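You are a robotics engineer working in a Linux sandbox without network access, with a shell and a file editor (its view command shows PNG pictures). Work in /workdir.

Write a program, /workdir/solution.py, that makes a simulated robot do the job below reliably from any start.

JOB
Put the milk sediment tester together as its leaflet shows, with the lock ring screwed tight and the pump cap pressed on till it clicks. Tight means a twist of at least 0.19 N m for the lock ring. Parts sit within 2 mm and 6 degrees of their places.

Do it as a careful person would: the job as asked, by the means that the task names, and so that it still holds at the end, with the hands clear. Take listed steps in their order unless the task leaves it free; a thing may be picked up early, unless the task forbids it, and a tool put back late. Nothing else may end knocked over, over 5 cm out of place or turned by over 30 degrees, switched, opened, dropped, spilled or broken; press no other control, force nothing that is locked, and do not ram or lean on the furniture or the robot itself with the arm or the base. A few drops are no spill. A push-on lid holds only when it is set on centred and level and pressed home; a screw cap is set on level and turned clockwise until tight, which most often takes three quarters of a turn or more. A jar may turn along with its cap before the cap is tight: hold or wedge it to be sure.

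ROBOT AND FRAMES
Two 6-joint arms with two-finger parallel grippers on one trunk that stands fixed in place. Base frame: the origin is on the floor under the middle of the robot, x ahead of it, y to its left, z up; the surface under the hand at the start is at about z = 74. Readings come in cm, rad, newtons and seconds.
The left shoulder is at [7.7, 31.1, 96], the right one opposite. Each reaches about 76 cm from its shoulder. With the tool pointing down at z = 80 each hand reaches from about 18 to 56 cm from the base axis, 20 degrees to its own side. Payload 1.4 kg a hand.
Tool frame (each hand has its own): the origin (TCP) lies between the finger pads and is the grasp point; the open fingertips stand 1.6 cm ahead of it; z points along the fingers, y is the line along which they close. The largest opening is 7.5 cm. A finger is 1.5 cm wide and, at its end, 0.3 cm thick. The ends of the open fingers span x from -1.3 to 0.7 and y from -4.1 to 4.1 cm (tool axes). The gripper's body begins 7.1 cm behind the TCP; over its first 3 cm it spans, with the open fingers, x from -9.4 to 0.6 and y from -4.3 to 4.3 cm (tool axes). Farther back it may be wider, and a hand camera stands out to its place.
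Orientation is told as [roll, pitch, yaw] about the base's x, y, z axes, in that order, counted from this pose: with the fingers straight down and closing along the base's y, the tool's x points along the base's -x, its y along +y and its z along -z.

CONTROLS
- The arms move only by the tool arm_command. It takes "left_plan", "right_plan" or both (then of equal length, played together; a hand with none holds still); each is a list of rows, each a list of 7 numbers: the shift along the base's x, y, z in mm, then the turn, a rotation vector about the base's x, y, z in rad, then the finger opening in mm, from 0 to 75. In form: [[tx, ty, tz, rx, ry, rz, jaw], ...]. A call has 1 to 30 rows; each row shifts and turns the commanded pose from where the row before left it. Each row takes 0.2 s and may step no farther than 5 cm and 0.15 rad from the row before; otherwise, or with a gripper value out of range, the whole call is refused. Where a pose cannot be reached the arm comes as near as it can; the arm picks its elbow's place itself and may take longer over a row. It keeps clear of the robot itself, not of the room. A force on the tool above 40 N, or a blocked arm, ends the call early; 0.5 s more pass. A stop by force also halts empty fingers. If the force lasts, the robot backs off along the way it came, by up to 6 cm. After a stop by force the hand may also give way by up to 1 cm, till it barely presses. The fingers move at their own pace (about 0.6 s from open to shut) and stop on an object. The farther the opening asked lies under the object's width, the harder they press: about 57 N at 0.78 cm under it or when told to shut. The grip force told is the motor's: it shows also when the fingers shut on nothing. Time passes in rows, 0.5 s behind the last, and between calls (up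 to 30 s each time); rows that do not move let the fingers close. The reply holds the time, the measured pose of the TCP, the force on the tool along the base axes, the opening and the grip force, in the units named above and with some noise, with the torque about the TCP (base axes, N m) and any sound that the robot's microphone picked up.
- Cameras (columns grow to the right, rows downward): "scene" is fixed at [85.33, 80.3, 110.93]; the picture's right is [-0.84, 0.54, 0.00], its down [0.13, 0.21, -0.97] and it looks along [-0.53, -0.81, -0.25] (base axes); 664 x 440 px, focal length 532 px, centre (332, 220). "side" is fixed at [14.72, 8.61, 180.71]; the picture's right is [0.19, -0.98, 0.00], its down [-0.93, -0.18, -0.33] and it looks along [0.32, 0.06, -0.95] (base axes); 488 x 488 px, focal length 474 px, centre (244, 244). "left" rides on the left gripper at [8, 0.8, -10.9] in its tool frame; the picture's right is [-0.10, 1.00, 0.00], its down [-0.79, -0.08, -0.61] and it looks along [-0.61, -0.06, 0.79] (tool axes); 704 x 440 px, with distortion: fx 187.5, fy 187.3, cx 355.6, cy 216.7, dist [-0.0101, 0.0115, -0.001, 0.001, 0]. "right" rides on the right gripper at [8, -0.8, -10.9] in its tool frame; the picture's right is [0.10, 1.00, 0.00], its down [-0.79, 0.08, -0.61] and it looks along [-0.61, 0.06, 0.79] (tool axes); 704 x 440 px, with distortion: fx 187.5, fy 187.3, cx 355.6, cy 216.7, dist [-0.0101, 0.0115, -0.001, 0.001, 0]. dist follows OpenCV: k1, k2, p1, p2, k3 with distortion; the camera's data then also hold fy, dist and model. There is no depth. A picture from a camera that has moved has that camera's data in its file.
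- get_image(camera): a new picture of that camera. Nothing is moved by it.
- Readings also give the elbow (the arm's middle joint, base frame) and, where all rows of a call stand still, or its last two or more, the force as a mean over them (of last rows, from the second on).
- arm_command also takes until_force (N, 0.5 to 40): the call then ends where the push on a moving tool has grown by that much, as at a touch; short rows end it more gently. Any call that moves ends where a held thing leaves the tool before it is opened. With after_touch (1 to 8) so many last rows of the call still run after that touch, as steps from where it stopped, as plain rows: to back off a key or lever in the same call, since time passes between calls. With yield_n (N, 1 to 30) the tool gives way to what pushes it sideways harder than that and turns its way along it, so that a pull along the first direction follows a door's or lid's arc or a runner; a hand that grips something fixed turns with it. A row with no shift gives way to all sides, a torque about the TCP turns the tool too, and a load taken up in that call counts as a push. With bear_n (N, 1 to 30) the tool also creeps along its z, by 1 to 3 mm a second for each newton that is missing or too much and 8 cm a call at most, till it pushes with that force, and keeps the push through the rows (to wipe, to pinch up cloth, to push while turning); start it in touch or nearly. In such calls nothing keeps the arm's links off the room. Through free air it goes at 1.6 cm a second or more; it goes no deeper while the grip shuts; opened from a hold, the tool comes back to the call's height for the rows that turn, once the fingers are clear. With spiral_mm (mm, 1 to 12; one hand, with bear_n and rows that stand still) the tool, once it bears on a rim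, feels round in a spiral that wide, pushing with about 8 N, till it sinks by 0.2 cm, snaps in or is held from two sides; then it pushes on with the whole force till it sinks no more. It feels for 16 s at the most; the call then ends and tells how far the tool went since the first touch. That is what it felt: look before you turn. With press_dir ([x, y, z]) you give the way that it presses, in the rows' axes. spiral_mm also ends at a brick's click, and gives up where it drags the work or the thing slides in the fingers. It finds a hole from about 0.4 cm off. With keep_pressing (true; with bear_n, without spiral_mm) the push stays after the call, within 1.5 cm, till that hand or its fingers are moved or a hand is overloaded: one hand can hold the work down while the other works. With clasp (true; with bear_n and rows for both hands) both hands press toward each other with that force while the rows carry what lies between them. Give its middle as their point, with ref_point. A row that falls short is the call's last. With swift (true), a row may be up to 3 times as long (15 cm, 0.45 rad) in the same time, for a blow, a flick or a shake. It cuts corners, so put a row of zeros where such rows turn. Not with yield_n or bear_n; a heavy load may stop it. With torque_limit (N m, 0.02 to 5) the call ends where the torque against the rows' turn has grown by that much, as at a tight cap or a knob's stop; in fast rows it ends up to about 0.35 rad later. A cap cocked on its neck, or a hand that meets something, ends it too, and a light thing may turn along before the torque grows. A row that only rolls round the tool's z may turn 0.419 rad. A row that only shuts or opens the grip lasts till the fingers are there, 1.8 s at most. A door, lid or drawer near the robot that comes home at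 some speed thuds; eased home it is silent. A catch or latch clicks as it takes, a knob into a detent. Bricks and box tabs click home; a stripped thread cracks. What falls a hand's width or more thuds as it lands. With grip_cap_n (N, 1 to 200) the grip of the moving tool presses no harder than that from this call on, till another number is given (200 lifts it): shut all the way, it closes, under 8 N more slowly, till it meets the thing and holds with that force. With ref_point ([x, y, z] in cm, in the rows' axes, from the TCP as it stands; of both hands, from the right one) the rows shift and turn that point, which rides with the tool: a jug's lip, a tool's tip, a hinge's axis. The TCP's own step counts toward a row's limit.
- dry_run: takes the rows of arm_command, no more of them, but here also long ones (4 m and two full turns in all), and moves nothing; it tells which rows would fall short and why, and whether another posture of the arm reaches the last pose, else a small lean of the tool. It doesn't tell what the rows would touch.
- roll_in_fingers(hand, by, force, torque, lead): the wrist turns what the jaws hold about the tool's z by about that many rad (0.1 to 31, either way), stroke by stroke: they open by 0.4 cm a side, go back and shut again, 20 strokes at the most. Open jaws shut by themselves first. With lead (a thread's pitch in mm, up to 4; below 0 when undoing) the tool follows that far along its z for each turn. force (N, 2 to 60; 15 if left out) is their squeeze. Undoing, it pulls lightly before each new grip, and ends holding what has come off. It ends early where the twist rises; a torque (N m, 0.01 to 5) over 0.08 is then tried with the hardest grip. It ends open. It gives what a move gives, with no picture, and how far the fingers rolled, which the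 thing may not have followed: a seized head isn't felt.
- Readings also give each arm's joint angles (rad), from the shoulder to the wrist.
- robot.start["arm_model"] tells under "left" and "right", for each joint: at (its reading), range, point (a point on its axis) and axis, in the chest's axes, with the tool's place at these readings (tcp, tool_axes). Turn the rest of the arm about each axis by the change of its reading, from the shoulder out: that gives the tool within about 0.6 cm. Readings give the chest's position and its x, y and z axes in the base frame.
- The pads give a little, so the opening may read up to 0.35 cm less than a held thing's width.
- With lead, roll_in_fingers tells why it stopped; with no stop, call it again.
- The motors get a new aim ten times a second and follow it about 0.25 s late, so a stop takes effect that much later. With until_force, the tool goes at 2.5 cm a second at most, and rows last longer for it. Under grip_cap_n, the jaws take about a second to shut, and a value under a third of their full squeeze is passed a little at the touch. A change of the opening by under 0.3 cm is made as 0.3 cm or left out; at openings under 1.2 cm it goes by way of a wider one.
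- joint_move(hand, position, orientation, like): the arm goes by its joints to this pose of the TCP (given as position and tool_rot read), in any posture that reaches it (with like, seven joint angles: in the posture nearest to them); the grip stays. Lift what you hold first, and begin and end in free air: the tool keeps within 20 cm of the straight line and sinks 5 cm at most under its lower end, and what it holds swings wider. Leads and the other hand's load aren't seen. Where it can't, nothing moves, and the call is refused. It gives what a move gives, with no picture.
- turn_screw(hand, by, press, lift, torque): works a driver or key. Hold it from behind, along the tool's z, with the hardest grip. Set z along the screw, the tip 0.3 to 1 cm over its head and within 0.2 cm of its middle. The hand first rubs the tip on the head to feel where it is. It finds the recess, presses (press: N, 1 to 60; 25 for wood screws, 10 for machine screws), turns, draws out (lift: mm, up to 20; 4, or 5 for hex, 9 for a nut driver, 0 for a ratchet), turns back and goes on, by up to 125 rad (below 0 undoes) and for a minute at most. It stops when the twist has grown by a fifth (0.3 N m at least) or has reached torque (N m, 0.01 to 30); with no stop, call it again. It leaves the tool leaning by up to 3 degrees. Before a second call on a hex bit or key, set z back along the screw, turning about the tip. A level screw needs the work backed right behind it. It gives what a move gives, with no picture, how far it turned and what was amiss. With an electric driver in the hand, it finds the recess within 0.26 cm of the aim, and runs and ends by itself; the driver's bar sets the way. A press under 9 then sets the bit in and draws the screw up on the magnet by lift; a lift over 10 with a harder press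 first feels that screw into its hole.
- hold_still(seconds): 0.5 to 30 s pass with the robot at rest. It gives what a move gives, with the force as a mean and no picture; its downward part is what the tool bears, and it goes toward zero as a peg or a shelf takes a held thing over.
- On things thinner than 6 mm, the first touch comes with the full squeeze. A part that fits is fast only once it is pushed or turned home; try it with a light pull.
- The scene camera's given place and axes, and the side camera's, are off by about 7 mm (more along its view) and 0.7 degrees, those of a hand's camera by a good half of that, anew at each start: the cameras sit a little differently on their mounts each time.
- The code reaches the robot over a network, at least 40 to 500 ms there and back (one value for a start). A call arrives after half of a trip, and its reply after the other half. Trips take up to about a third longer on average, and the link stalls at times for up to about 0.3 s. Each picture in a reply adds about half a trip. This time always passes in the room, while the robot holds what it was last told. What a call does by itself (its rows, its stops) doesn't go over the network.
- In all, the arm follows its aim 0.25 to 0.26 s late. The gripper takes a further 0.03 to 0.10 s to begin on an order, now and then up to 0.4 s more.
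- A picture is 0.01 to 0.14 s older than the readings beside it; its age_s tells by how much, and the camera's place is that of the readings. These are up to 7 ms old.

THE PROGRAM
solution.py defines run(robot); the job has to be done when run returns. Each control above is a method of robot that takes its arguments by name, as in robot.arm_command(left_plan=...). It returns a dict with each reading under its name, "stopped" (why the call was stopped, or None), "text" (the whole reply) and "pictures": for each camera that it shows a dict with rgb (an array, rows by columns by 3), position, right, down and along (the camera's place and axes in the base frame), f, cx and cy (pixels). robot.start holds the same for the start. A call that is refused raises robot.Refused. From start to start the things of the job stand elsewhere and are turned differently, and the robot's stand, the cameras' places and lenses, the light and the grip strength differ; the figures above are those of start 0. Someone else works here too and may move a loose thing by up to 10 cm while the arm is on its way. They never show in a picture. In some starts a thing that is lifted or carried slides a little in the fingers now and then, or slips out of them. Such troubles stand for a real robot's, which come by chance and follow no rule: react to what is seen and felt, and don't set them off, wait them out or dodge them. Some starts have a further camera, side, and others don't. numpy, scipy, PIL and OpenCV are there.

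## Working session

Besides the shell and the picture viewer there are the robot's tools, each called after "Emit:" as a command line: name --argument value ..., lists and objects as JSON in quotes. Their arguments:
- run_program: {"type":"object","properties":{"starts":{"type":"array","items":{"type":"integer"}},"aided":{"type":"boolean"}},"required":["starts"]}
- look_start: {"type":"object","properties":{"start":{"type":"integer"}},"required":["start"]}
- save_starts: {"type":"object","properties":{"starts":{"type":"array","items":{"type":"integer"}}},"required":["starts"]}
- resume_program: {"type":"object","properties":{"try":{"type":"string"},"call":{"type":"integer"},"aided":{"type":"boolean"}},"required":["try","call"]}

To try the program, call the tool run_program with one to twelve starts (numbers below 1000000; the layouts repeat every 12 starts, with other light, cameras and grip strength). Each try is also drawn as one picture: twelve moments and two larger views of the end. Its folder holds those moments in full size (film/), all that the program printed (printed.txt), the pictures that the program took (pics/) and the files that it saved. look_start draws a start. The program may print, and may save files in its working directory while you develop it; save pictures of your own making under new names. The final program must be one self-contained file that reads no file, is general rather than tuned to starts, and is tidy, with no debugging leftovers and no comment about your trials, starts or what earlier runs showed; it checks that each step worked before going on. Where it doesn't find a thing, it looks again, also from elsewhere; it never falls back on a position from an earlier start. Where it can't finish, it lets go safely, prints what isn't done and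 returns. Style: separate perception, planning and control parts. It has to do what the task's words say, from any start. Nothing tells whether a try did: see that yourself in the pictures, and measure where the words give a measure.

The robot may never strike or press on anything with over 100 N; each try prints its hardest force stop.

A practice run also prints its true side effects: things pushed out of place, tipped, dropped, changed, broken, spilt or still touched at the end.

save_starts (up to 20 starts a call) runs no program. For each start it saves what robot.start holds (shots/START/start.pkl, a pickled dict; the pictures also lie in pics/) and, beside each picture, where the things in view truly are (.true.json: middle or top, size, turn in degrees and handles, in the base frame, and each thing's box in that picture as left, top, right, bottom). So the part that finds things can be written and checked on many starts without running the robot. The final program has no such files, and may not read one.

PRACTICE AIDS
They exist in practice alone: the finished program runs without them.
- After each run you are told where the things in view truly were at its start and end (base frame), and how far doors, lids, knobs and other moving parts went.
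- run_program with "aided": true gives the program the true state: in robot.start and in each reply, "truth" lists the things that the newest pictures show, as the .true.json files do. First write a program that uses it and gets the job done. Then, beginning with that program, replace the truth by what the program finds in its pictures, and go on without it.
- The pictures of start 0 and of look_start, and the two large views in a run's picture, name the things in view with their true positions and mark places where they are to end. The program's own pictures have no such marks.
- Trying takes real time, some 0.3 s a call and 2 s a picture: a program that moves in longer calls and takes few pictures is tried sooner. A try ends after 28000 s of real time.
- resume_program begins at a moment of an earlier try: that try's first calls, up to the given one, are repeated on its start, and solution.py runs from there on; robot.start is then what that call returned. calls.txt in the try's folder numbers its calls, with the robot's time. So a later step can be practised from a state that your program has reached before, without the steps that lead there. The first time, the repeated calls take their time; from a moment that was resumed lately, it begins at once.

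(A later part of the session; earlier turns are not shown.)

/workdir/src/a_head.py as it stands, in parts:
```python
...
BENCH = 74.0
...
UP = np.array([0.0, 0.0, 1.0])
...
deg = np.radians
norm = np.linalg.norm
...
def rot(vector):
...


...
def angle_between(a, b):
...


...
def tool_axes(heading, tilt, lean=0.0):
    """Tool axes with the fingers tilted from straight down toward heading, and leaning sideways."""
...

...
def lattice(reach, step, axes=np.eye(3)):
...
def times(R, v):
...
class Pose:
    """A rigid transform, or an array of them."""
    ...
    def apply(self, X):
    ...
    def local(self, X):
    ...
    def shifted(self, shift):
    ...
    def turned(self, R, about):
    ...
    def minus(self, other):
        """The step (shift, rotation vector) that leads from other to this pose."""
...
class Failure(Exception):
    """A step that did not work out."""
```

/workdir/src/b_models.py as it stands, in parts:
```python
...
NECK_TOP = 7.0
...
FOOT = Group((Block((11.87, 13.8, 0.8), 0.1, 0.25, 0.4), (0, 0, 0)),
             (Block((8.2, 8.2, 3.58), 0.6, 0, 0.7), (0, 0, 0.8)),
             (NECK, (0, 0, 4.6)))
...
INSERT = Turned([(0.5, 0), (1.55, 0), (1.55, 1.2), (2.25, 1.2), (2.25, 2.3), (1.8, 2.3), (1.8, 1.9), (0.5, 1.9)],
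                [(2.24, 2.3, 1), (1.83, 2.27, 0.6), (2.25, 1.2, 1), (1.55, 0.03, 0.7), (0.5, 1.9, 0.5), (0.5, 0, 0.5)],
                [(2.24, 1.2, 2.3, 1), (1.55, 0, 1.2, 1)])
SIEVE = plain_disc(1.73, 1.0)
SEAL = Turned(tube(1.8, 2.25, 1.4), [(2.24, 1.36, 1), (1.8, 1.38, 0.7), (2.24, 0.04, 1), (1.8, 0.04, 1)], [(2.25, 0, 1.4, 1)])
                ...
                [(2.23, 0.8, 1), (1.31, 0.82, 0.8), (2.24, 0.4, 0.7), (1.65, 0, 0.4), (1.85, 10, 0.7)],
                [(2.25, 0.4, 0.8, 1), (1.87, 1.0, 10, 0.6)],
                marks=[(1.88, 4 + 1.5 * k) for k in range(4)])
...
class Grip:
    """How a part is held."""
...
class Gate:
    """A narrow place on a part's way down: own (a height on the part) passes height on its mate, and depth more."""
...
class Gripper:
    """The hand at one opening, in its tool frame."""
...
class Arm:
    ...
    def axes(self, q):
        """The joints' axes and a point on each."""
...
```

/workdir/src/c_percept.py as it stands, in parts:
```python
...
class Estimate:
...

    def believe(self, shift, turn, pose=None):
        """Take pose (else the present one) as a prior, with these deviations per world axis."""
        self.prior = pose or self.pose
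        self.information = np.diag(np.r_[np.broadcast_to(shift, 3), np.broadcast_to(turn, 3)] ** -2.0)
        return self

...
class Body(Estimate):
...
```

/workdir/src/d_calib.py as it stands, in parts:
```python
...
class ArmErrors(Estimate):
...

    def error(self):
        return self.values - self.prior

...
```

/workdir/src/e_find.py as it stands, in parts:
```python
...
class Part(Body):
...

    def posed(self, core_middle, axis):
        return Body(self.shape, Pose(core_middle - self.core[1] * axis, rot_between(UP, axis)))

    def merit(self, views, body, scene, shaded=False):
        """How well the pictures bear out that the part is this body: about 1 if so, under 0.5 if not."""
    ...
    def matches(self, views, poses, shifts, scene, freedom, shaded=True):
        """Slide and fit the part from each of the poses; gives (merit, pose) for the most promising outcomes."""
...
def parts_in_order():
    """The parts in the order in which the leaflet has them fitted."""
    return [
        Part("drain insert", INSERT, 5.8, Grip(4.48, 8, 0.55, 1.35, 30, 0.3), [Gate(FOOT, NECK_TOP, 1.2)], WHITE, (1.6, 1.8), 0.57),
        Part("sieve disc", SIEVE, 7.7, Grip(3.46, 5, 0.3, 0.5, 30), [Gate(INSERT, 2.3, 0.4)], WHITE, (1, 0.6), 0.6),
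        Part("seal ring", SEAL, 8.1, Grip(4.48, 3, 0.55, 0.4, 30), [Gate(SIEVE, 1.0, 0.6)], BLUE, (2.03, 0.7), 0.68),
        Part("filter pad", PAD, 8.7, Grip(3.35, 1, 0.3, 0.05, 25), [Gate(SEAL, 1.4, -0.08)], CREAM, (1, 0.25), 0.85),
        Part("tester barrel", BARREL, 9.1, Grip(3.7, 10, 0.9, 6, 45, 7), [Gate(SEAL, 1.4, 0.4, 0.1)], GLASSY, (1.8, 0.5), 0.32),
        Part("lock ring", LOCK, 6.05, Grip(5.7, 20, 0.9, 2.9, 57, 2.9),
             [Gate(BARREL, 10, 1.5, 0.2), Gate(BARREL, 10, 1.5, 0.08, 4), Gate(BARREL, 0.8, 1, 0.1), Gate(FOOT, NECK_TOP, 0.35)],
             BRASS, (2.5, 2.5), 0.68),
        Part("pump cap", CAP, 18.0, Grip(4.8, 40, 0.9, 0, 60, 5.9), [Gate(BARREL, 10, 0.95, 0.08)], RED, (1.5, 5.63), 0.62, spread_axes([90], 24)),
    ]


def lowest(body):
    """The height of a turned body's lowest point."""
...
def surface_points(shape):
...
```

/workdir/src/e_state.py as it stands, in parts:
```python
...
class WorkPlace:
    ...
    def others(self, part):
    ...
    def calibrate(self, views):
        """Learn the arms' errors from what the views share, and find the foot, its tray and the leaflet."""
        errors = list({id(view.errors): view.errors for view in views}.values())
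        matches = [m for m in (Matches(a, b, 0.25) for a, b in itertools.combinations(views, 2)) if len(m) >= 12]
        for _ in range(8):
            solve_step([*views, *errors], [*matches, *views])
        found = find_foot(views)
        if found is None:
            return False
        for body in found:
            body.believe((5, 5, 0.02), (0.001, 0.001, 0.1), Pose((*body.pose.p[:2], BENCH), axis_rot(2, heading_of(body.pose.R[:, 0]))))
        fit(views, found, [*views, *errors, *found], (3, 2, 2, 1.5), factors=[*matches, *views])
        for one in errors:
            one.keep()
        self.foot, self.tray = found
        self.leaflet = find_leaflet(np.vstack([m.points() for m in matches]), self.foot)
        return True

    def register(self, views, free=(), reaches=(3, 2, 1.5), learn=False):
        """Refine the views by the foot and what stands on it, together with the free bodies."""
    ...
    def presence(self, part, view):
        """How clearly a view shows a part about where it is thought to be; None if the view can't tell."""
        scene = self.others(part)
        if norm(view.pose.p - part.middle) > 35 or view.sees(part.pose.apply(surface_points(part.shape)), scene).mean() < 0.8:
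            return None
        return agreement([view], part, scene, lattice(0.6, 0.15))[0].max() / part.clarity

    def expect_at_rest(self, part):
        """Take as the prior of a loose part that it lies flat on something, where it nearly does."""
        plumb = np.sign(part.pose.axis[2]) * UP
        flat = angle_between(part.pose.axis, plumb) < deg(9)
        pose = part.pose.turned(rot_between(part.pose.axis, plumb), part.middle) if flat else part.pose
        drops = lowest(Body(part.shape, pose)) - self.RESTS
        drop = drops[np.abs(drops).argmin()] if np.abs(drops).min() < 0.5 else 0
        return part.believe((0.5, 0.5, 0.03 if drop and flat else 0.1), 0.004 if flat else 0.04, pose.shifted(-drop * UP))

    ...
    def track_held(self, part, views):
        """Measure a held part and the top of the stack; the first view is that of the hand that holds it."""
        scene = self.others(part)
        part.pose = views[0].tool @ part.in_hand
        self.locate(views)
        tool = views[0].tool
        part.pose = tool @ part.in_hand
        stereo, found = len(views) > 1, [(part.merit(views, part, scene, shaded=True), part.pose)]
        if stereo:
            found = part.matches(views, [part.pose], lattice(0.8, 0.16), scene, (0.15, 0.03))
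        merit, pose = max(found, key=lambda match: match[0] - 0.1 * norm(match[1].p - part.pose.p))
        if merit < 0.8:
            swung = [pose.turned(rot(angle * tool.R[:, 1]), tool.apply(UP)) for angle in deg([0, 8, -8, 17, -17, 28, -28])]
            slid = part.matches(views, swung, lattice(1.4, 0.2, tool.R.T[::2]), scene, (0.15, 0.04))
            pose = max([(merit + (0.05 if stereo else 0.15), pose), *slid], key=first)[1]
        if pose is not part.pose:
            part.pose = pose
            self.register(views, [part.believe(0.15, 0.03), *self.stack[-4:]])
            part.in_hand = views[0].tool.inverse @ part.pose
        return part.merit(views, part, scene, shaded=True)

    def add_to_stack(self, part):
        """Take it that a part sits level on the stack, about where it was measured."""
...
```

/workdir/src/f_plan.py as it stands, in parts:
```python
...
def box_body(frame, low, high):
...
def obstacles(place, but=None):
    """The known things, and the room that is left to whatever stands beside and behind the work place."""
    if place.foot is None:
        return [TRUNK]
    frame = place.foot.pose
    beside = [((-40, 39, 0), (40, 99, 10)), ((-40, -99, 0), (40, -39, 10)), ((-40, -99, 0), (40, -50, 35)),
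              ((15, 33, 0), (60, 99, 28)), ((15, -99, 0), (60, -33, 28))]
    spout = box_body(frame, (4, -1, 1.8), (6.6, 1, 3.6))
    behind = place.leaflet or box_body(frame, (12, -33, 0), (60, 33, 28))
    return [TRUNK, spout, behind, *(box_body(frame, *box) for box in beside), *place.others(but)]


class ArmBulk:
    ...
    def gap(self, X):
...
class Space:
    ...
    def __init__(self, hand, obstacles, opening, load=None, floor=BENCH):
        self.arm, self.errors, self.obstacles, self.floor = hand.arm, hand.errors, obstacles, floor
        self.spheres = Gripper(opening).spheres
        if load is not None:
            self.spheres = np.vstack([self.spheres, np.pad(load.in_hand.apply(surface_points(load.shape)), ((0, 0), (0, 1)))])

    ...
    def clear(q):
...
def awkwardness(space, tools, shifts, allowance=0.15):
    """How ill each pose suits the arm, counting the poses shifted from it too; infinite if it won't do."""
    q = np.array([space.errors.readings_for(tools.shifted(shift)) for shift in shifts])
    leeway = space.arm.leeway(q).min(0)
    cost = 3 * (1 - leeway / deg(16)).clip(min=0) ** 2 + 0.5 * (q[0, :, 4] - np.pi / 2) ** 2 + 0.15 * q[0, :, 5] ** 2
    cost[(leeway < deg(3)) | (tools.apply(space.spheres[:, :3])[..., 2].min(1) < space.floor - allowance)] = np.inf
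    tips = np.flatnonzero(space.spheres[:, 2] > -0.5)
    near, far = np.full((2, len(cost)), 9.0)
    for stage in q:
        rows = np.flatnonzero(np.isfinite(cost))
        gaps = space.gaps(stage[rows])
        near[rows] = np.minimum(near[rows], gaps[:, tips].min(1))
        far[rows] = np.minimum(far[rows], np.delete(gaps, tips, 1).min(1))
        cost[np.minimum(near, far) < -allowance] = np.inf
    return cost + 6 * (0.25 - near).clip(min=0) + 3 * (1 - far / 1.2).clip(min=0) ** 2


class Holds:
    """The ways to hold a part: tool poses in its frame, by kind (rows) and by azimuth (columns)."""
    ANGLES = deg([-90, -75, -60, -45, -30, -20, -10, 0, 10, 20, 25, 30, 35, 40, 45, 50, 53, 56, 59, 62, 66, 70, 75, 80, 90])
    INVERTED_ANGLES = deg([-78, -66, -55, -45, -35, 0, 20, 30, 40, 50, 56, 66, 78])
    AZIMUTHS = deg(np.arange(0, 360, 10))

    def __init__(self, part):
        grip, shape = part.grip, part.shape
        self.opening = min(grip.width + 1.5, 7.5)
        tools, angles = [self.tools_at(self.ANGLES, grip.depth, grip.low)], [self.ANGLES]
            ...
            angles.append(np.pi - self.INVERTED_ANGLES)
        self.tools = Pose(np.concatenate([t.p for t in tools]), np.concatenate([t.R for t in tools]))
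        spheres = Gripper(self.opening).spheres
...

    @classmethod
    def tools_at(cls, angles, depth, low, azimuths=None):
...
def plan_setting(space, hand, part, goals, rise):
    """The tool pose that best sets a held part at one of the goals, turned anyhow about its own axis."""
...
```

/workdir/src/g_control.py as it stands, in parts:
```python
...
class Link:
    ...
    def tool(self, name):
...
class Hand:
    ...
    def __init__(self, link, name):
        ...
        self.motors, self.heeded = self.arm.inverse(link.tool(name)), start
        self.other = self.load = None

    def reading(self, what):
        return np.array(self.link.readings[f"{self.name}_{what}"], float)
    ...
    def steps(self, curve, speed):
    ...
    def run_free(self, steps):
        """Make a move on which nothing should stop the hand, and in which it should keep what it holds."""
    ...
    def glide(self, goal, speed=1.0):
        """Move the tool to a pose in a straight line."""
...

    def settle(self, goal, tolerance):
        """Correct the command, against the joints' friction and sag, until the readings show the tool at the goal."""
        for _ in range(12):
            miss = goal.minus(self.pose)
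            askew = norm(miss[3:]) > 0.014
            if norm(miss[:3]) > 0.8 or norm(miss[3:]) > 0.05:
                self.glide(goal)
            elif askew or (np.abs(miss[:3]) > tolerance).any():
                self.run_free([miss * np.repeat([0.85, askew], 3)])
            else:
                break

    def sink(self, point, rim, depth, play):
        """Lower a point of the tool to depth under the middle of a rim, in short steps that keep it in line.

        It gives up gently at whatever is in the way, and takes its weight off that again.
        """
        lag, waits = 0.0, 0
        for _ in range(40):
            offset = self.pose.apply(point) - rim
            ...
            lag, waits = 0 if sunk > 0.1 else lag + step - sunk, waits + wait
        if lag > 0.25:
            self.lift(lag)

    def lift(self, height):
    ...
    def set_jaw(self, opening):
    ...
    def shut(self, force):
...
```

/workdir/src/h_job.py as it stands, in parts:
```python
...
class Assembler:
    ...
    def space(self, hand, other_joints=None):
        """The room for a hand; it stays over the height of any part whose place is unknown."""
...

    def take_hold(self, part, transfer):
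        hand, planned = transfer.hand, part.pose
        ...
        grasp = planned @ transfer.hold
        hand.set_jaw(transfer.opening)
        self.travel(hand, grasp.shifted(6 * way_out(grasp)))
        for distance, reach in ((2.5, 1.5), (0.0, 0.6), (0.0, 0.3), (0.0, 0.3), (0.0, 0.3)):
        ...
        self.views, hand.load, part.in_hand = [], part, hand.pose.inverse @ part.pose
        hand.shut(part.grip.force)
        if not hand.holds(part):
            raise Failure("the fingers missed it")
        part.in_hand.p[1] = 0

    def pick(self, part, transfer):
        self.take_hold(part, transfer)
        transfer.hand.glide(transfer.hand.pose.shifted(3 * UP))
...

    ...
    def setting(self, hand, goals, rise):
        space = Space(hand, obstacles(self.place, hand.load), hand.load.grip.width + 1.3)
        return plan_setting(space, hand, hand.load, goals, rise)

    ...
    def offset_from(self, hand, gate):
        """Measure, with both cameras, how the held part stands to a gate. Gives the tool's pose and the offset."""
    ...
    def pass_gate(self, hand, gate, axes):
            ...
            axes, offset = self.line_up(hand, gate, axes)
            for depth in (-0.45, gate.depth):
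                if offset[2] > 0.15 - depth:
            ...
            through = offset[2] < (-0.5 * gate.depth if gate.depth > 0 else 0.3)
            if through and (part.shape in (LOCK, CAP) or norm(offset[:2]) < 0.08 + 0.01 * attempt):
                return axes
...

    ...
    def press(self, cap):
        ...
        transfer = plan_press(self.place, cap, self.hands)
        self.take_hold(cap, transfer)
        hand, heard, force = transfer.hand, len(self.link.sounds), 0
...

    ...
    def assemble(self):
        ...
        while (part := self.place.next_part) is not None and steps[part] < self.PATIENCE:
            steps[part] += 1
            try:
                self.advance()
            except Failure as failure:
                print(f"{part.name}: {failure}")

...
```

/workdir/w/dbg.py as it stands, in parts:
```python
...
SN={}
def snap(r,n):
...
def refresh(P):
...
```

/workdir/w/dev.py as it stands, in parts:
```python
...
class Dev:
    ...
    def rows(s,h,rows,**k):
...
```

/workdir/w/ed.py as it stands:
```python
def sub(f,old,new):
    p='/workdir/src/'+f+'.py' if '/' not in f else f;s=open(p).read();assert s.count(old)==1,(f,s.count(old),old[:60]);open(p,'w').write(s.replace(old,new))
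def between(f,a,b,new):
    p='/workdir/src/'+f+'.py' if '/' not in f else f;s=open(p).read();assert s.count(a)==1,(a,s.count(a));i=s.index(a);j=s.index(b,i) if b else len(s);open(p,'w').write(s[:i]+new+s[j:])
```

View /workdir/w/a.png

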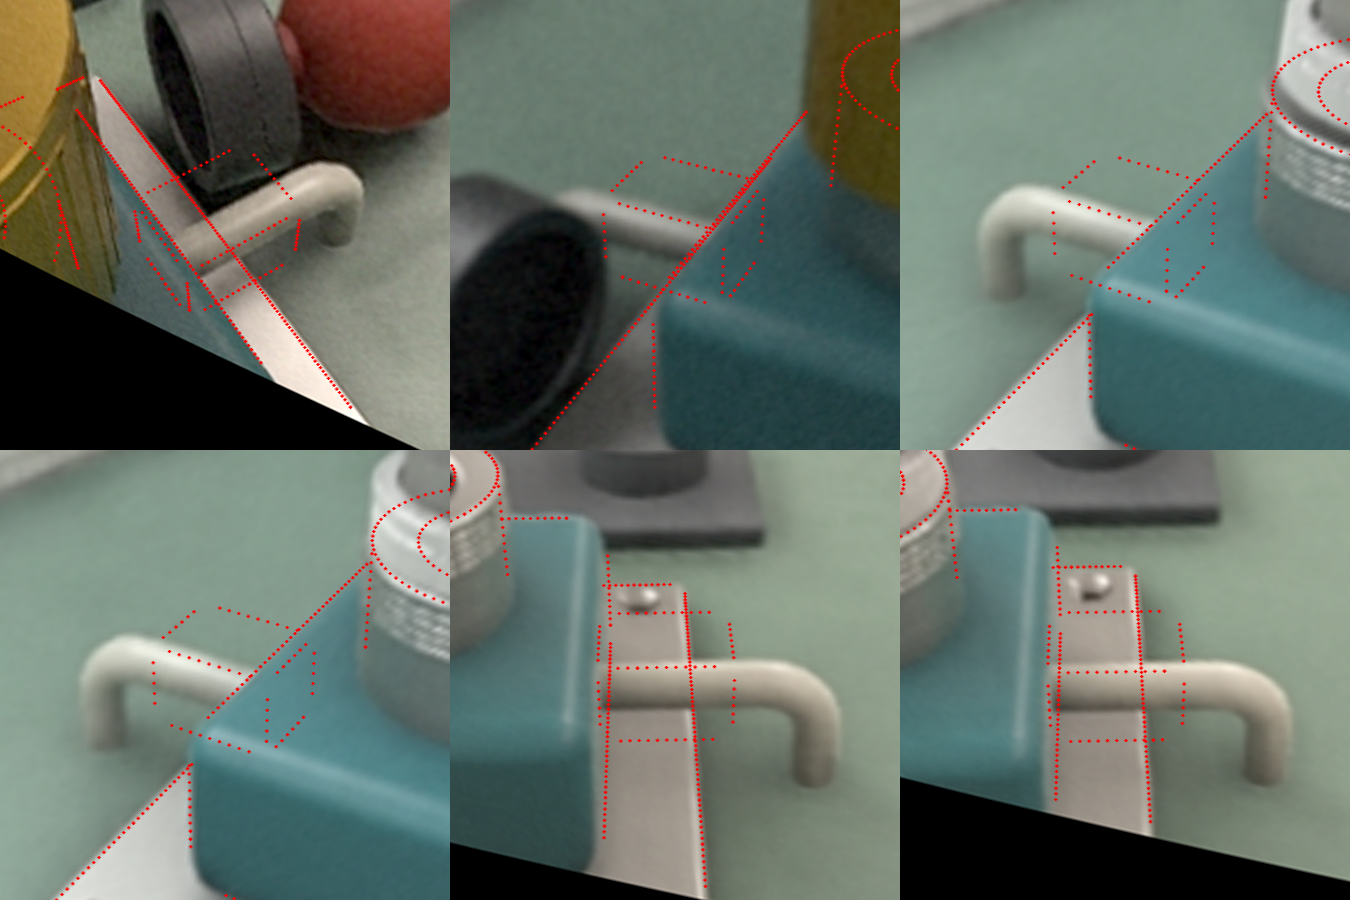

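```bash
cd /workdir/w; export OMP_NUM_THREADS=1 OPENBLAS_NUM_THREADS=1; python3 - <<'E'
from ed import *
sub('f_plan','box_body(frame, (4, -1, 1.8), (6.6, 1, 3.6))','box_body(frame, (4, -0.6, 0), (9, 0.6, 3.2))')
# ball holds
between('f_plan','        self.tools = Pose(np.concatenate([t.p for t in tools])','    @classmethod','''        costs = [((angle - deg(grip.angle)) / deg(25)) ** 2 for angle in angles]
        if shape.ball:
            R = tool_axes(*np.meshgrid(self.AZIMUTHS, self.BALL_ANGLES))
            tools.append(Pose(UP * shape.ball[1] - times(R, (-0.3, 0, 0.7)), R))
            costs.append(np.full(len(R), 20.0))
        self.tools = Pose(np.concatenate([t.p for t in tools]), np.concatenate([t.R for t in tools]))
        spheres = Gripper(self.opening).spheres
        room = (shape.gap(self.tools[:, 0].apply(spheres[:, :3])) - spheres[:, 3]).min(1)
        self.costs = np.where(room > 0, np.concatenate(costs), np.inf)

''')
sub('f_plan','    AZIMUTHS = deg','    BALL_ANGLES = deg([-135, -110, -90, -65, -40, 0, 40, 65, 90, 110, 135])\n    AZIMUTHS = deg')
# tried poses
sub('f_plan','self.arm, self.errors, self.obstacles, self.floor = hand.arm, hand.errors, obstacles, floor','self.arm, self.errors, self.tried, self.obstacles, self.floor = hand.arm, hand.errors, hand.tried, obstacles, floor')
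sub('f_plan','''    tips = np.flatnonzero''','''    for pose in space.tried:
        cost += 1.5 * np.exp(-((tools.p - pose.p) ** 2).sum(1) / 9 - 4 * ((tools.R - pose.R) ** 2).sum((1, 2)))
    tips = np.flatnonzero''')
sub('g_control','        self.other = self.load = None\n','        self.other = self.load = None\n        self.tried = []  # poses that it has worked from on the present part; another attempt prefers others\n')
sub('h_job','''        hand.set_jaw(transfer.opening)
''','''        hand.tried.append(grasp)
        hand.set_jaw(transfer.opening)
''')
sub('h_job','''        return plan_setting(space, hand, hand.load, goals, rise)''','''        hand.tried.append(plan_setting(space, hand, hand.load, goals, rise))
        return hand.tried[-1]''')
sub('h_job','''            steps[part] += 1
''','''            steps[part] += 1
            for hand in self.hands if steps[part] == 1 else ():
                hand.tried.clear()
''')
# settle: blocked detection
between('g_control','    def settle(','    def sink(','''    def settle(self, goal, tolerance):
        """Correct the command, against the joints' friction and sag, until the readings show the tool at the goal."""
        if norm(goal.p - self.pose.p) > 0.8 or norm(goal.minus(self.pose)[3:]) > 0.05:
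            self.glide(goal)
        start, asked = self.pose, np.zeros(6)
        for _ in range(10):
            miss = goal.minus(self.pose)
            askew = norm(miss[3:]) > 0.014
            if not askew and (np.abs(miss[:3]) < tolerance).all():
                break
            step = miss * np.repeat([0.85, askew], 3)
            self.run_free([step / max(1, norm(step[:3]), 10 * norm(step[3:]))])
            asked += step / max(1, norm(step[:3]), 10 * norm(step[3:]))
            lag = asked - self.pose.minus(start)
            if norm(lag[:3]) > 1.0:
                self.run_free([-lag / 2] * 2)
                raise Failure("something is in the hand's way")

''')
sub('g_control','''            step = miss * np.repeat([0.85, askew], 3)
            self.run_free([step / max(1, norm(step[:3]), 10 * norm(step[3:]))])
            asked += step / max(1, norm(step[:3]), 10 * norm(step[3:]))
''','''            step = miss * np.repeat([0.85, askew], 3) / max(1, norm(miss[:3]), 10 * norm(miss[3:]))
            self.run_free([step])
            asked += step
''')
sub('g_control','''        if lag > 0.25:
            self.lift(lag)''','''        if lag > 0.5:
            self.lift(lag - 0.1)''')
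# gates stop short of the seat
s=open('/workdir/src/e_find.py').read()
for a,b in (('Gate(FOOT, NECK_TOP, 1.2)','Gate(FOOT, NECK_TOP, 1.05)'),('Gate(INSERT, 2.3, 0.4)','Gate(INSERT, 2.3, 0.28)'),('Gate(SIEVE, 1.0, 0.6)','Gate(SIEVE, 1.0, 0.48)'),('Gate(SEAL, 1.4, 0.4, 0.1)','Gate(SEAL, 1.4, 0.27, 0.1)'),('Grip(3.46, 5, 0.3, 0.5, 30)','Grip(3.46, 6, 0.3, 0.52, 30)'),('Grip(4.8, 40,','Grip(4.8, 15,')):
    assert a in s,a;s=s.replace(a,b)
open('/workdir/src/e_find.py','w').write(s)
sub('e_find','''    def posed(self''','''    def between_fingers(self, in_hand):
        """Whether fingers could be holding the part at this pose in the tool's frame."""
        x, y, z = in_hand.apply(np.outer(np.linspace(0, self.shape.height, 20), UP)).T
        return np.max([z - 1.6, x - 0.6, 0.64 * z - 0.77 * x - 1.52, np.abs(y) - 0.1], 0).min() < 0.4

    def posed(self''')
between('e_state','        tool = views[0].tool\n        part.pose = tool @ part.in_hand\n        stereo','        if pose is not part.pose','''        tool, stereo = views[0].tool, len(views) > 1
        part.pose = tool @ part.in_hand

        def worth(match):
            moved = match[1].minus(part.pose)
            return match[0] - 0.25 * norm(moved[:3]) ** 0.5 - 0.3 * norm(moved[3:]) - (not part.between_fingers(tool.inverse @ match[1]))

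        found = [(part.merit(views, part, scene, shaded=True) - 0.1 * stereo, part.pose)]
        if stereo:
            found += part.matches(views, [part.pose], lattice(0.64, 0.16), scene, (0.15, 0.03))
        if max(found, key=worth)[0] < 0.7:
            swung = [part.pose.turned(rot(angle * tool.R[:, 1]), tool.apply(UP)) for angle in deg([0, 8, -8, 17, -17, 28, -28])]
            found += part.matches(views, swung, lattice(1.4, 0.2, tool.R.T[::2]), scene, (0.15, 0.04))
        pose = max(found, key=worth)[1]
''')
sub('e_state','        if pose is not part.pose:','        if stereo or pose is not part.pose:')
# rests by location
between('e_state','        drops = lowest','        return part.believe((0.5','''        under = (pose.apply(surface_points(part.shape)) + part.middle) / 2 * (1, 1, 0)
        rests = [z for z in self.RESTS if z == BENCH or min(body.gap(under + UP * (z - 0.2)).min() for body in (self.foot, self.tray)) < 0.3]
        drop = min(lowest(Body(part.shape, pose)) - np.array(rests), key=abs)
        drop = drop if abs(drop) < 0.7 else 0
''')
sub('h_job','''    def take_hold(self, part, transfer):''','''    def take_hold(self, part, transfer, force):''')
sub('h_job','hand.shut(part.grip.force)','hand.shut(force)')
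sub('h_job','self.take_hold(part, transfer)','self.take_hold(part, transfer, part.grip.force)')
sub('h_job','self.take_hold(cap, transfer)','self.take_hold(cap, transfer, 40)')
between('h_job','            for depth in (-0.45, gate.depth):','            if through and','''            full = min(gate.depth, max(part.in_hand.local(Gripper.CORNER)[2] - 0.1, 0.15)) if part.shape is SIEVE else gate.depth
            for depth in (-0.45, full):
                if offset[2] > 0.15 - depth:
                    point = part.in_hand.apply(UP * gate.own)
                    hand.sink(point, hand.pose.apply(point) - offset, depth, gate.play)
                    offset = self.offset_from(hand, gate)[1]
            through = offset[2] < (-0.5 * full if full > 0 else 0.3)
''')
E
cat > t32.py <<'E'
from dbg import *
# re-run snapshots of some kinds: est - true, less the run's median
import collections
for run in sys.argv[1].split(','):
  snap(run,1);rows=[]
  for n,s in SN[run].items():
    if s[1] not in sys.argv[2].split(',') or (len(sys.argv)>3 and not int(sys.argv[3])<=n<=int(sys.argv[4])): continue
    P,a,k,T=snap(run,n);refresh(P);part,views=a[:2];t=time.time()
    if s[1] in('inspect','search'): a=a[:2]
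    r=getattr(P,s[1])(*a,**k)
    if part.pose is None: print(n,'none');continue
    rows.append((n,s[1],part.name[:6],len(views),part.merit(views,part,P.others(part),True),(part.middle-T[part.name]['centre'])*10,time.time()-t))
  E=np.array([r[5] for r in rows]);m=np.median(E,0);d=norm(E-m,axis=1)
  print(run,len(rows),'median',m,'dev pct50/90',np.percentile(d,(50,90)),'time %.1f'%np.mean([r[6] for r in rows]))
  for r,x in zip(rows,d):
    if x>float(os.environ.get('T',2.5)): print('  ',*r[:4],'%.2f'%r[4],(r[5]-m).round(1))
E
python3 t32.py 031_start0,031_start3 track_held,track > o1.txt 2>&1 & python3 t32.py 031_start4,031_start5 track_held,track > o2.txt 2>&1; wait; cat o1.txt o2.txt
```

```text
031_start0 102 median [-0.52 -1.91 -0.3 ] dev pct50/90 [1.21 4.25] time 0.5
   12 track_held drain  1 0.76 [2.8 0.4 0.4]
   26 track_held sieve  2 1.04 [ -2.7   4.4 -20.5]
   27 track_held sieve  2 0.91 [  1.4  -1.8 -41.7]
   28 track_held sieve  2 0.72 [  8.2  -9.3 -50. ]
   29 track_held sieve  2 0.61 [ 12.1  -5.4 -70.1]
   30 track_held sieve  2 0.59 [ 19.6  -7.1 -86. ]
   31 track_held sieve  1 0.98 [  1.  -40.  -71.1]
   32 track_held sieve  1 0.77 [  2.2 -24.2 -67.9]
   33 track sieve  1 -0.12 [ 6.7 24.   0.3]
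   36 track sieve  1 1.08 [-0.4 -2.8  0.5]
   38 track sieve  1 0.95 [-0.8 -2.4  0.6]
   39 track_held sieve  1 1.20 [-0.7 -2.9  2.4]
   46 track_held sieve  1 0.80 [ 0.5 -4.5  2.8]
   64 track_held filter 1 0.63 [ 3.5 -0.4 -1.2]
   74 track tester 1 1.19 [ 2.8  2.6 -1.9]
   75 track tester 1 1.11 [ 2.2  1.9 -1.2]
   77 track_held tester 1 1.07 [0.9 0.4 2.5]
   94 track_held lock r 1 0.85 [-0.7 -0.2  4.4]
   111 track_held pump c 1 0.76 [-0.5  0.5 -3.4]
   117 track pump c 1 1.09 [ 3.1 -0.4 -1.9]
031_start3 170 median [ 0.74  0.99 -0.23] dev pct50/90 [0.85 1.63] time 0.6
   126 track tester 1 1.13 [ 3.2  2.1 -2.5]
   127 track tester 1 1.03 [ 2.   2.  -1.6]
   128 track tester 1 1.12 [ 1.6  1.8 -0.9]
031_start4 108 median [ 0.63  0.53 -0.21] dev pct50/90 [0.81 1.85] time 0.6
   48 track_held sieve  2 1.01 [ 3.9  4.8 -3.1]
   93 track tester 1 1.17 [ 1.7 -2.8 -2.9]
   94 track tester 1 1.02 [ 0.9 -2.2 -1.9]
   96 track_held tester 1 0.73 [-2.7 -0.4  0.6]
   101 track lock r 1 1.10 [2.5 0.8 0.6]
   102 track lock r 1 0.84 [4.1 0.6 0.3]
   122 track pump c 1 0.30 [ 0.1 -3.  -1.3]
031_start5 195 median [ 0.02 -0.39 -0.2 ] dev pct50/90 [1.   1.97] time 0.6
   40 track_held sieve  2 0.96 [-4.5 -3.1  2.3]
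   41 track_held sieve  2 0.88 [-3.8 -1.4  1.6]
   101 track_held filter 2 0.45 [-1.8 -2.3 -0.8]
   102 track_held filter 2 0.43 [-2.5 -1.6 -0.9]
   112 track_held filter 2 0.48 [-2.7 -2.8 -0. ]
   113 track_held filter 2 0.45 [-2.7 -2.   0.9]
   121 track tester 1 1.32 [ 2.4  1.8 -2.9]
   122 track tester 1 1.29 [ 1.4  1.5 -2.5]
   123 track tester 1 1.15 [ 1.6  1.6 -2.3]
   124 track_held tester 1 1.10 [4.4 0.7 0.4]
   159 track tester 1 1.28 [ 2.6  0.3 -2.4]
   202 track_held pump c 1 1.03 [-0.1  0.2 -2.8]
   208 track pump c 1 0.94 [ 2.5 -1.2 -2.6]
```

```bash
cd /workdir/w; export OMP_NUM_THREADS=1 OPENBLAS_NUM_THREADS=1; S=380 python3 t25.py 031_start5 40 41 101 112 121 124;  grep -B2 -A3 "#40 \|#101 " ../runs/031_start5/log.txt
```

```text
40 track_held 0.957126132459659 edges 0.57 n=76 colour 0.67 [-4.51 -3.47  2.14] 7
41 track_held 0.8807964290521048 edges 0.53 n=79 colour 0.65 [-3.78 -1.83  1.43] 6
101 track_held 0.4480796344249386 edges 0.38 n=103 colour 0.68 [-1.77 -2.69 -1.01] 6
112 track_held 0.484430793648678 edges 0.41 n=102 colour 0.68 [-2.65 -3.22 -0.23] 1
121 track True edges 0.42 n=307 colour 0.66 [ 2.42  1.37 -3.09] 0
124 track_held 1.1007183435685797 edges 0.35 n=332 colour 0.66 [4.41 0.32 0.15] 1
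[241 327s] #38 held sieve  0.95 off [-0.3 -1.4 36.9] tilt 0.8/1 true off [-1. -1. 37.] in hand [ 0.64 -0.01  2.07]
[249 336s] #39 held sieve  0.90 off [ 1.1 -0.6  8.5] tilt 0.6/1 true off [ 1. -1.  8.] in hand [ 0.65 -0.01  2.05]
[260 349s] #40 held sieve  0.96 off [-1.3 -2.5  4.6] tilt 6.1/7 true off [2. 1. 2.] in hand [ 0.94 -0.07  1.47]
[263 351s] #41 held sieve  0.94 off [-0.4 -0.3  2. ] tilt 7.0/6 true off [-1. -1.  2.] in hand [ 0.58 -0.02  1.99]
[268 357s] #42 held sieve  0.95 off [ 1.1 -0.1 15. ] tilt 6.3/7 true off [ 1.  0. 15.] in hand [ 0.59 -0.01  2.  ]
[272 361s] #43 held sieve  1.04 off [ 0.1 -0.7 14.6] tilt 0.7/1 true off [ 0. -1. 14.] in hand [ 0.62 -0.01  1.95]
--
[604 738s] #99 held filter 0.62 off [-4.   4.   9.1] tilt 6.5/1 true off [-5.  5. 11.] in hand [0.67 0.02 1.66]
[612 747s] #100 held filter 0.46 off [-2.7 -2.4 18. ] tilt 2.0/6 true off [-1.  0. 19.] in hand [ 0.58 -0.26  1.73]
[623 759s] #101 held filter 0.45 off [-1.2  0.2 15.4] tilt 1.4/6 true off [ 0.  3. 16.] in hand [ 0.59 -0.25  1.76]
[628 764s] #102 held filter 0.57 off [ 2.1  0.4 11.8] tilt 6.4/6 true off [ 2.  1. 11.] in hand [ 0.51 -0.02  1.58]
[634 771s] #103 held filter 0.56 off [ 0.3  0.8 11.5] tilt 6.0/5 true off [ 0.  1. 11.] in hand [ 0.57 -0.04  1.49]
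[637 773s] #104 held filter 0.54 off [-2.7  3.1 15.8] tilt 6.9/6 true off [-3.  4. 15.] in hand [ 0.56 -0.    1.51]
```

View /workdir/w/a.png

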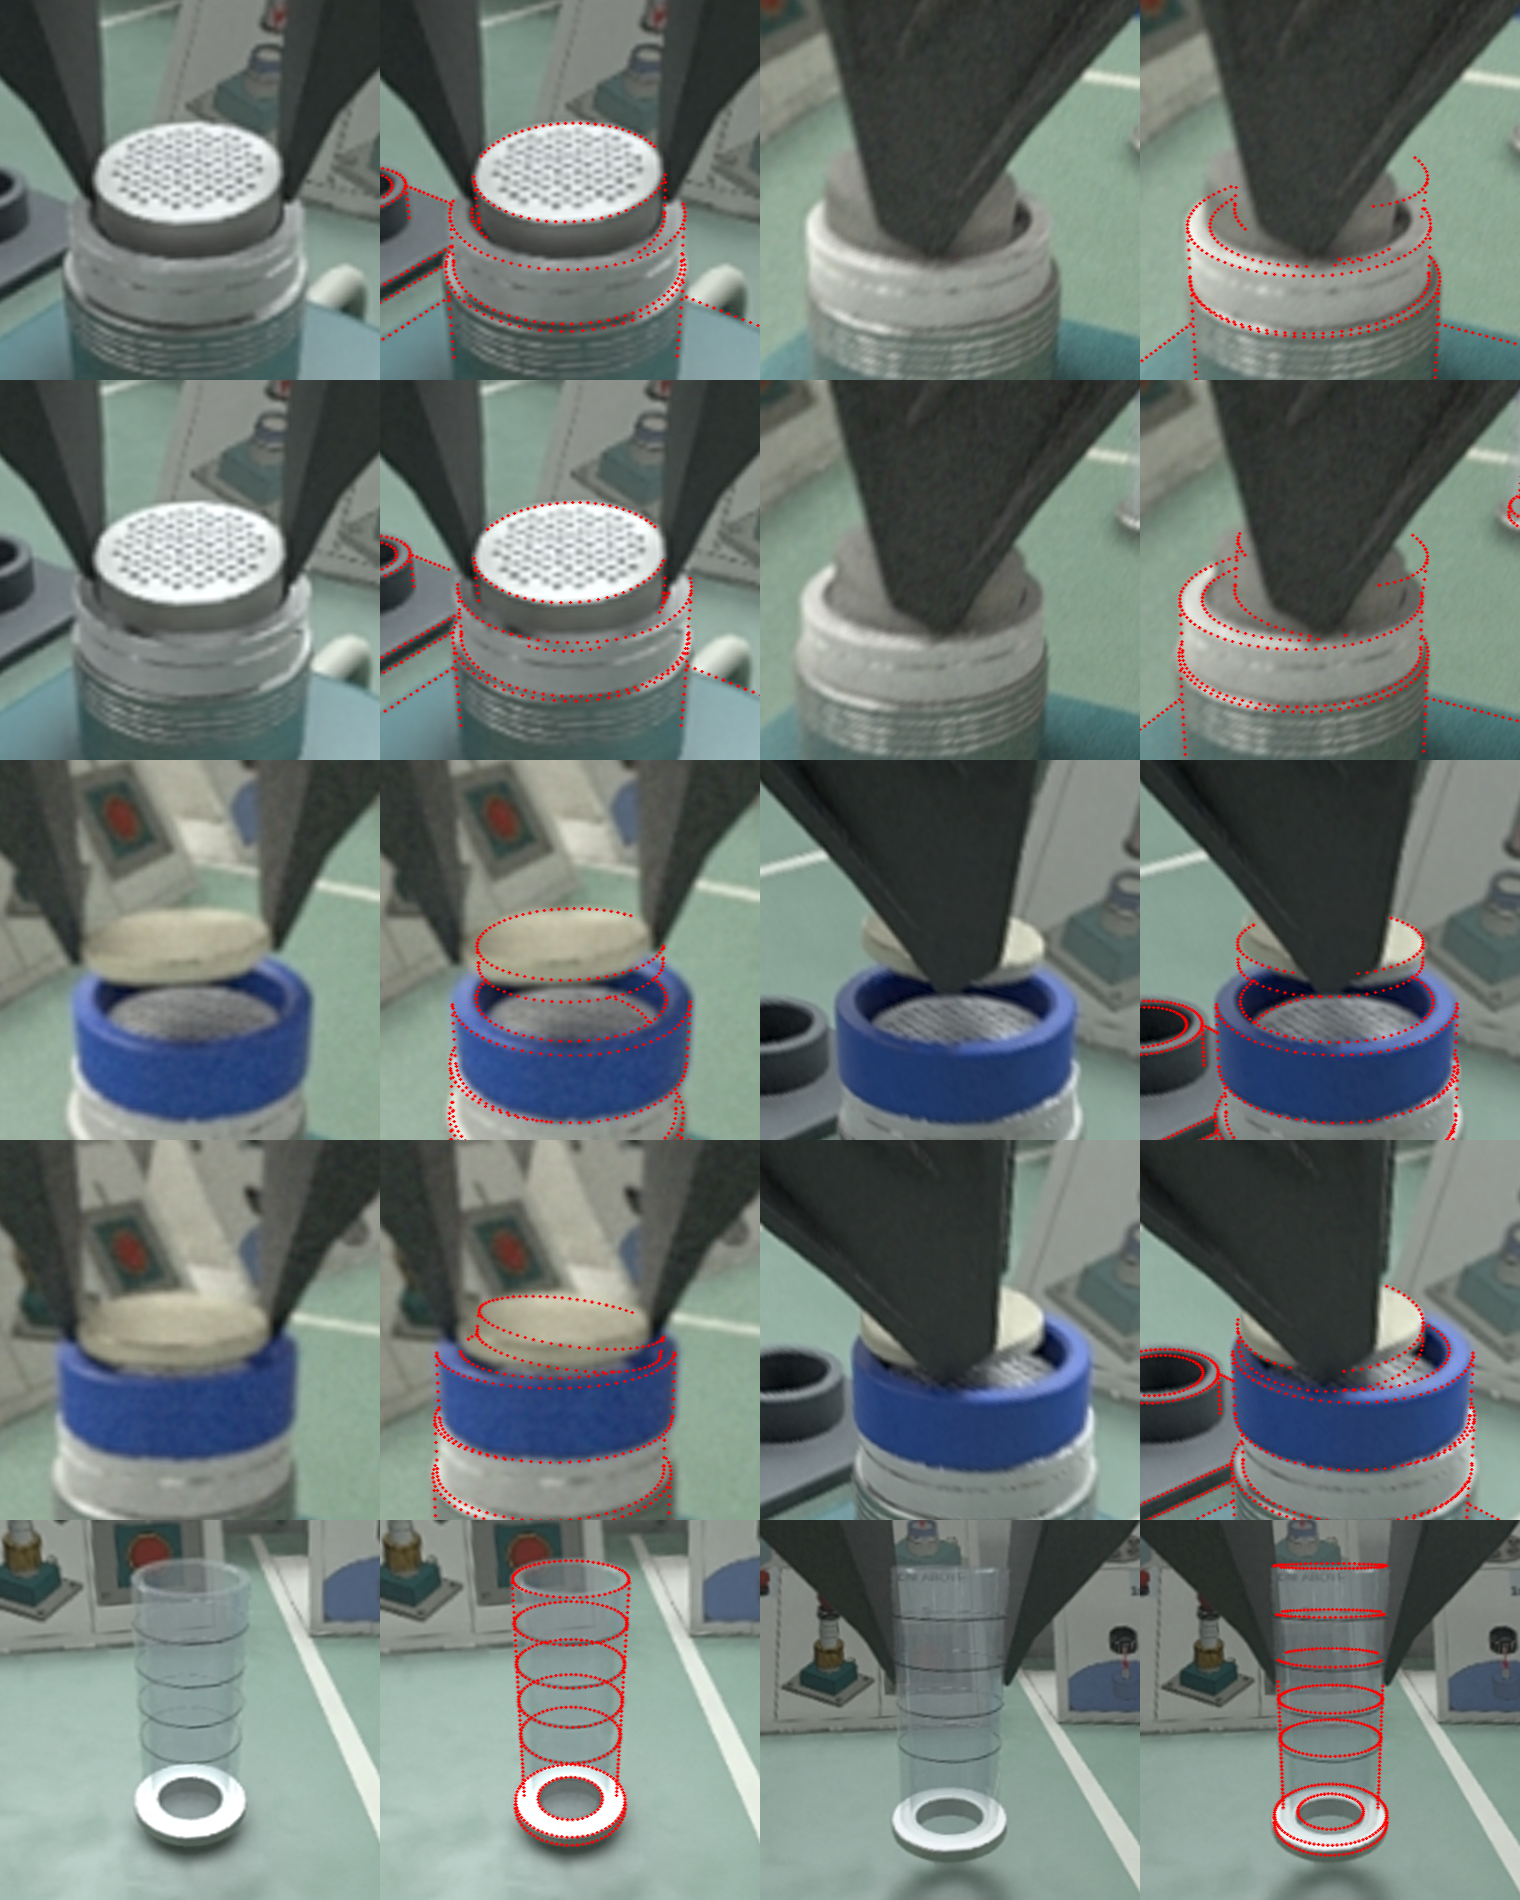

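```bash
cd /workdir/w; export OMP_NUM_THREADS=1 OPENBLAS_NUM_THREADS=1; python3 - <<'E'
from ed import *
sub('b_models','[(2.25, 0.4, 0.8, 1), (1.87, 1.0, 10, 0.6)]','[(2.25, 0.4, 0.8, 1), (1.87, 1.0, 10, 0.6), (1.65, 0, 0.4, 0.3)]')
between('c_percept','    def believe(','    def error','''    def believe(self, shift, turn, axes=np.eye(3), pose=None):
        """Take pose (else the present one) as a prior, with these deviations along and about the axes."""
        frame = np.kron(np.eye(2), axes)
        self.prior = pose or self.pose
        self.information = frame * np.r_[np.broadcast_to(shift, 3), np.broadcast_to(turn, 3)] ** -2.0 @ frame.T
        return self

''')
sub('e_state','(0.001, 0.001, 0.1), Pose((*body','(0.001, 0.001, 0.1), pose=Pose((*body')
sub('e_state','0.004 if flat else 0.04, pose.shifted','0.004 if flat else 0.04, pose=pose.shifted')
between('e_find','    def between_fingers','    def posed(self','''    def pinch(self, in_hand):
        """At this pose in the tool's frame: the middle of the stretch of its axis between the fingers, or None."""
        X = in_hand.apply(np.outer(np.linspace(0, self.shape.height, 30), UP))
        beyond = np.max([X[:, 2] - 1.6, X[:, 0] - 0.6, 0.64 * X[:, 2] - 0.77 * X[:, 0] - 1.52, 0 * X[:, 0]], 0)
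        return X[beyond < beyond.min() + 0.05].mean(0) if beyond.min() < 0.4 else None

''')
between('e_state','        tool, stereo = views[0].tool','        return part.merit(views, part, scene, shaded=True)\n\n    def add_to','''        tool, pinch = views[0].tool, part.pinch(part.in_hand)
        expected, pivot = tool @ part.in_hand.shifted(pinch * (0, -1, 0)), tool.apply(pinch)
        swung = [expected.turned(rot(angle * tool.R[:, 1]), pivot) for angle in deg([0, 4, -4, 9, -9, 17, -17, 28, -28])]
        freedom = (0.12, 0.03 + 0.01 * part.grip.low, 0.12), (0.015, 0.05, 0.015), tool.R

        def worth(match):
            slide, swing = norm(match[1].apply(expected.local(pivot)) - pivot), angle_between(match[1].axis, expected.axis)
            return match[0] - 0.4 * slide / (1 + slide) - 0.3 * swing if part.pinch(tool.inverse @ match[1]) is not None else -1

        found = [(0, expected)]
        for poses, reach in ((swung[:5], 0.15), (swung[:5], 0.6), (swung, 1.5)):
            if reach < 1 or max(found, key=worth)[0] < 0.7:
                found += part.matches(views, poses, lattice(reach, 0.15, tool.R.T[::2]), scene, freedom)
        part.pose = max(found, key=worth)[1]
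        self.register(views, [part.believe(*freedom), *self.stack[-4:]], (2, 1.5))
        if part.pinch(views[0].tool.inverse @ part.pose) is None:
            return 0
        part.in_hand = views[0].tool.inverse @ part.pose
''')
sub('e_state','''        scene = self.others(part)
        part.pose = views[0].tool @ part.in_hand
''','''        scene = self.others(part)
        part.pose = views[0].tool @ part.in_hand
        if part.pinch(part.in_hand) is None:
            return 0
''')
sub('h_job','        part.in_hand.p[1] = 0\n','')
E
python3 t32.py 031_start0,031_start3 track_held,track > o1.txt 2>&1 & python3 t32.py 031_start4,031_start5 track_held,track > o2.txt 2>&1; wait; cat o1.txt o2.txt
```

```text
031_start0 102 median [-0.56 -1.91 -0.2 ] dev pct50/90 [1.15 3.75] time 0.6
   26 track_held sieve  2 0.59 [ -3.6   5.7 -17.4]
   27 track_held sieve  2 0.10 [  0.2  -1.6 -19.1]
   28 track_held sieve  2 0.14 [  7.1  -8.9 -30.1]
   29 track_held sieve  2 0.18 [ 10.9  -5.4 -51.1]
   30 track_held sieve  2 0.20 [ 18.4  -7.7 -67. ]
   31 track_held sieve  1 0.15 [  2.  -36.5 -75.8]
   32 track_held sieve  1 0.53 [  4.1 -18.1 -68.6]
   33 track sieve  1 -0.12 [ 6.8 24.   0.2]
   36 track sieve  1 1.08 [-0.4 -2.8  0.4]
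   38 track sieve  1 0.95 [-0.8 -2.4  0.5]
   39 track_held sieve  1 1.27 [-0.8 -2.9  1.8]
   46 track_held sieve  1 1.25 [-0.6 -2.4  2.6]
   94 track_held lock r 1 1.02 [-0.8  0.7  4.7]
   111 track_held pump c 1 1.18 [ 2.5  0.6 -5.1]
   117 track pump c 1 1.09 [ 3.2 -0.4 -2. ]
031_start3 170 median [ 0.73  0.99 -0.23] dev pct50/90 [0.9  1.63] time 0.6
   83 track_held sieve  2 0.89 [ 2.3  1.5 -1.2]
031_start4 108 median [ 0.59  0.53 -0.18] dev pct50/90 [0.87 1.69] time 0.7
   48 track_held sieve  2 1.01 [ 4.   4.7 -3.2]
   96 track_held tester 1 0.74 [-2.7 -0.4  0.7]
   101 track lock r 1 1.10 [2.5 0.8 0.6]
   102 track lock r 1 0.84 [4.1 0.6 0.3]
   105 track_held lock r 1 1.01 [1.8 0.8 1.7]
   122 track pump c 1 0.30 [ 0.1 -3.  -1.3]
031_start5 195 median [ 0.05 -0.4  -0.18] dev pct50/90 [0.96 1.62] time 0.7
   41 track_held sieve  2 0.91 [-5.7 -2.4  2.6]
   202 track_held pump c 1 1.06 [-0.4 -0.1 -5.4]
   208 track pump c 1 0.94 [ 2.5 -1.2 -2.6]
```

```bash
cd /workdir/w; export OMP_NUM_THREADS=1 OPENBLAS_NUM_THREADS=1; grep -B1 -A1 "#48 " ../runs/031_start4/log.txt; S=380 python3 t25.py 031_start4 48 102 96; cp a.png b.png;  S=380 python3 t25.py 031_start5 202 208; python3 -c "
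import cv2,numpy as np
a=cv2.imread('a.png');b=cv2.imread('b.png');cv2.imwrite('a.png',np.vstack([b,a]))"
```

```text
[299 379s] #47 held sieve  0.93 off [ 1.  -0.8  0.5] tilt 0.6/0 true off [1. 0. 0.] in hand [ 0.75 -0.02  2.06]
[302 381s] #48 held sieve  0.91 off [ 0.1 -0.9  0.5] tilt 0.5/0 true off [ 0. -1.  0.] in hand [ 0.74 -0.02  2.08]
[306 384s] #49 held sieve  0.95 off [ 1.3  0.3 16.2] tilt 0.6/1 true off [ 1.  1. 16.] in hand [ 0.73 -0.01  2.1 ]
48 track_held 1.0101374676279793 edges 0.61 n=64 colour 0.73 [ 4.61  5.24 -3.42] 0
102 track True edges 0.57 n=224 colour 0.67 [4.73 1.09 0.08] 0
96 track_held 0.739682779713286 edges 0.24 n=322 colour 0.66 [-2.12  0.16  0.48] 1
202 track_held 1.0566652204269764 edges 0.66 n=117 colour 0.49 [-0.35 -0.51 -5.6 ] 90
208 track True edges 0.58 n=121 colour 0.66 [ 2.51 -1.59 -2.78] 0
```

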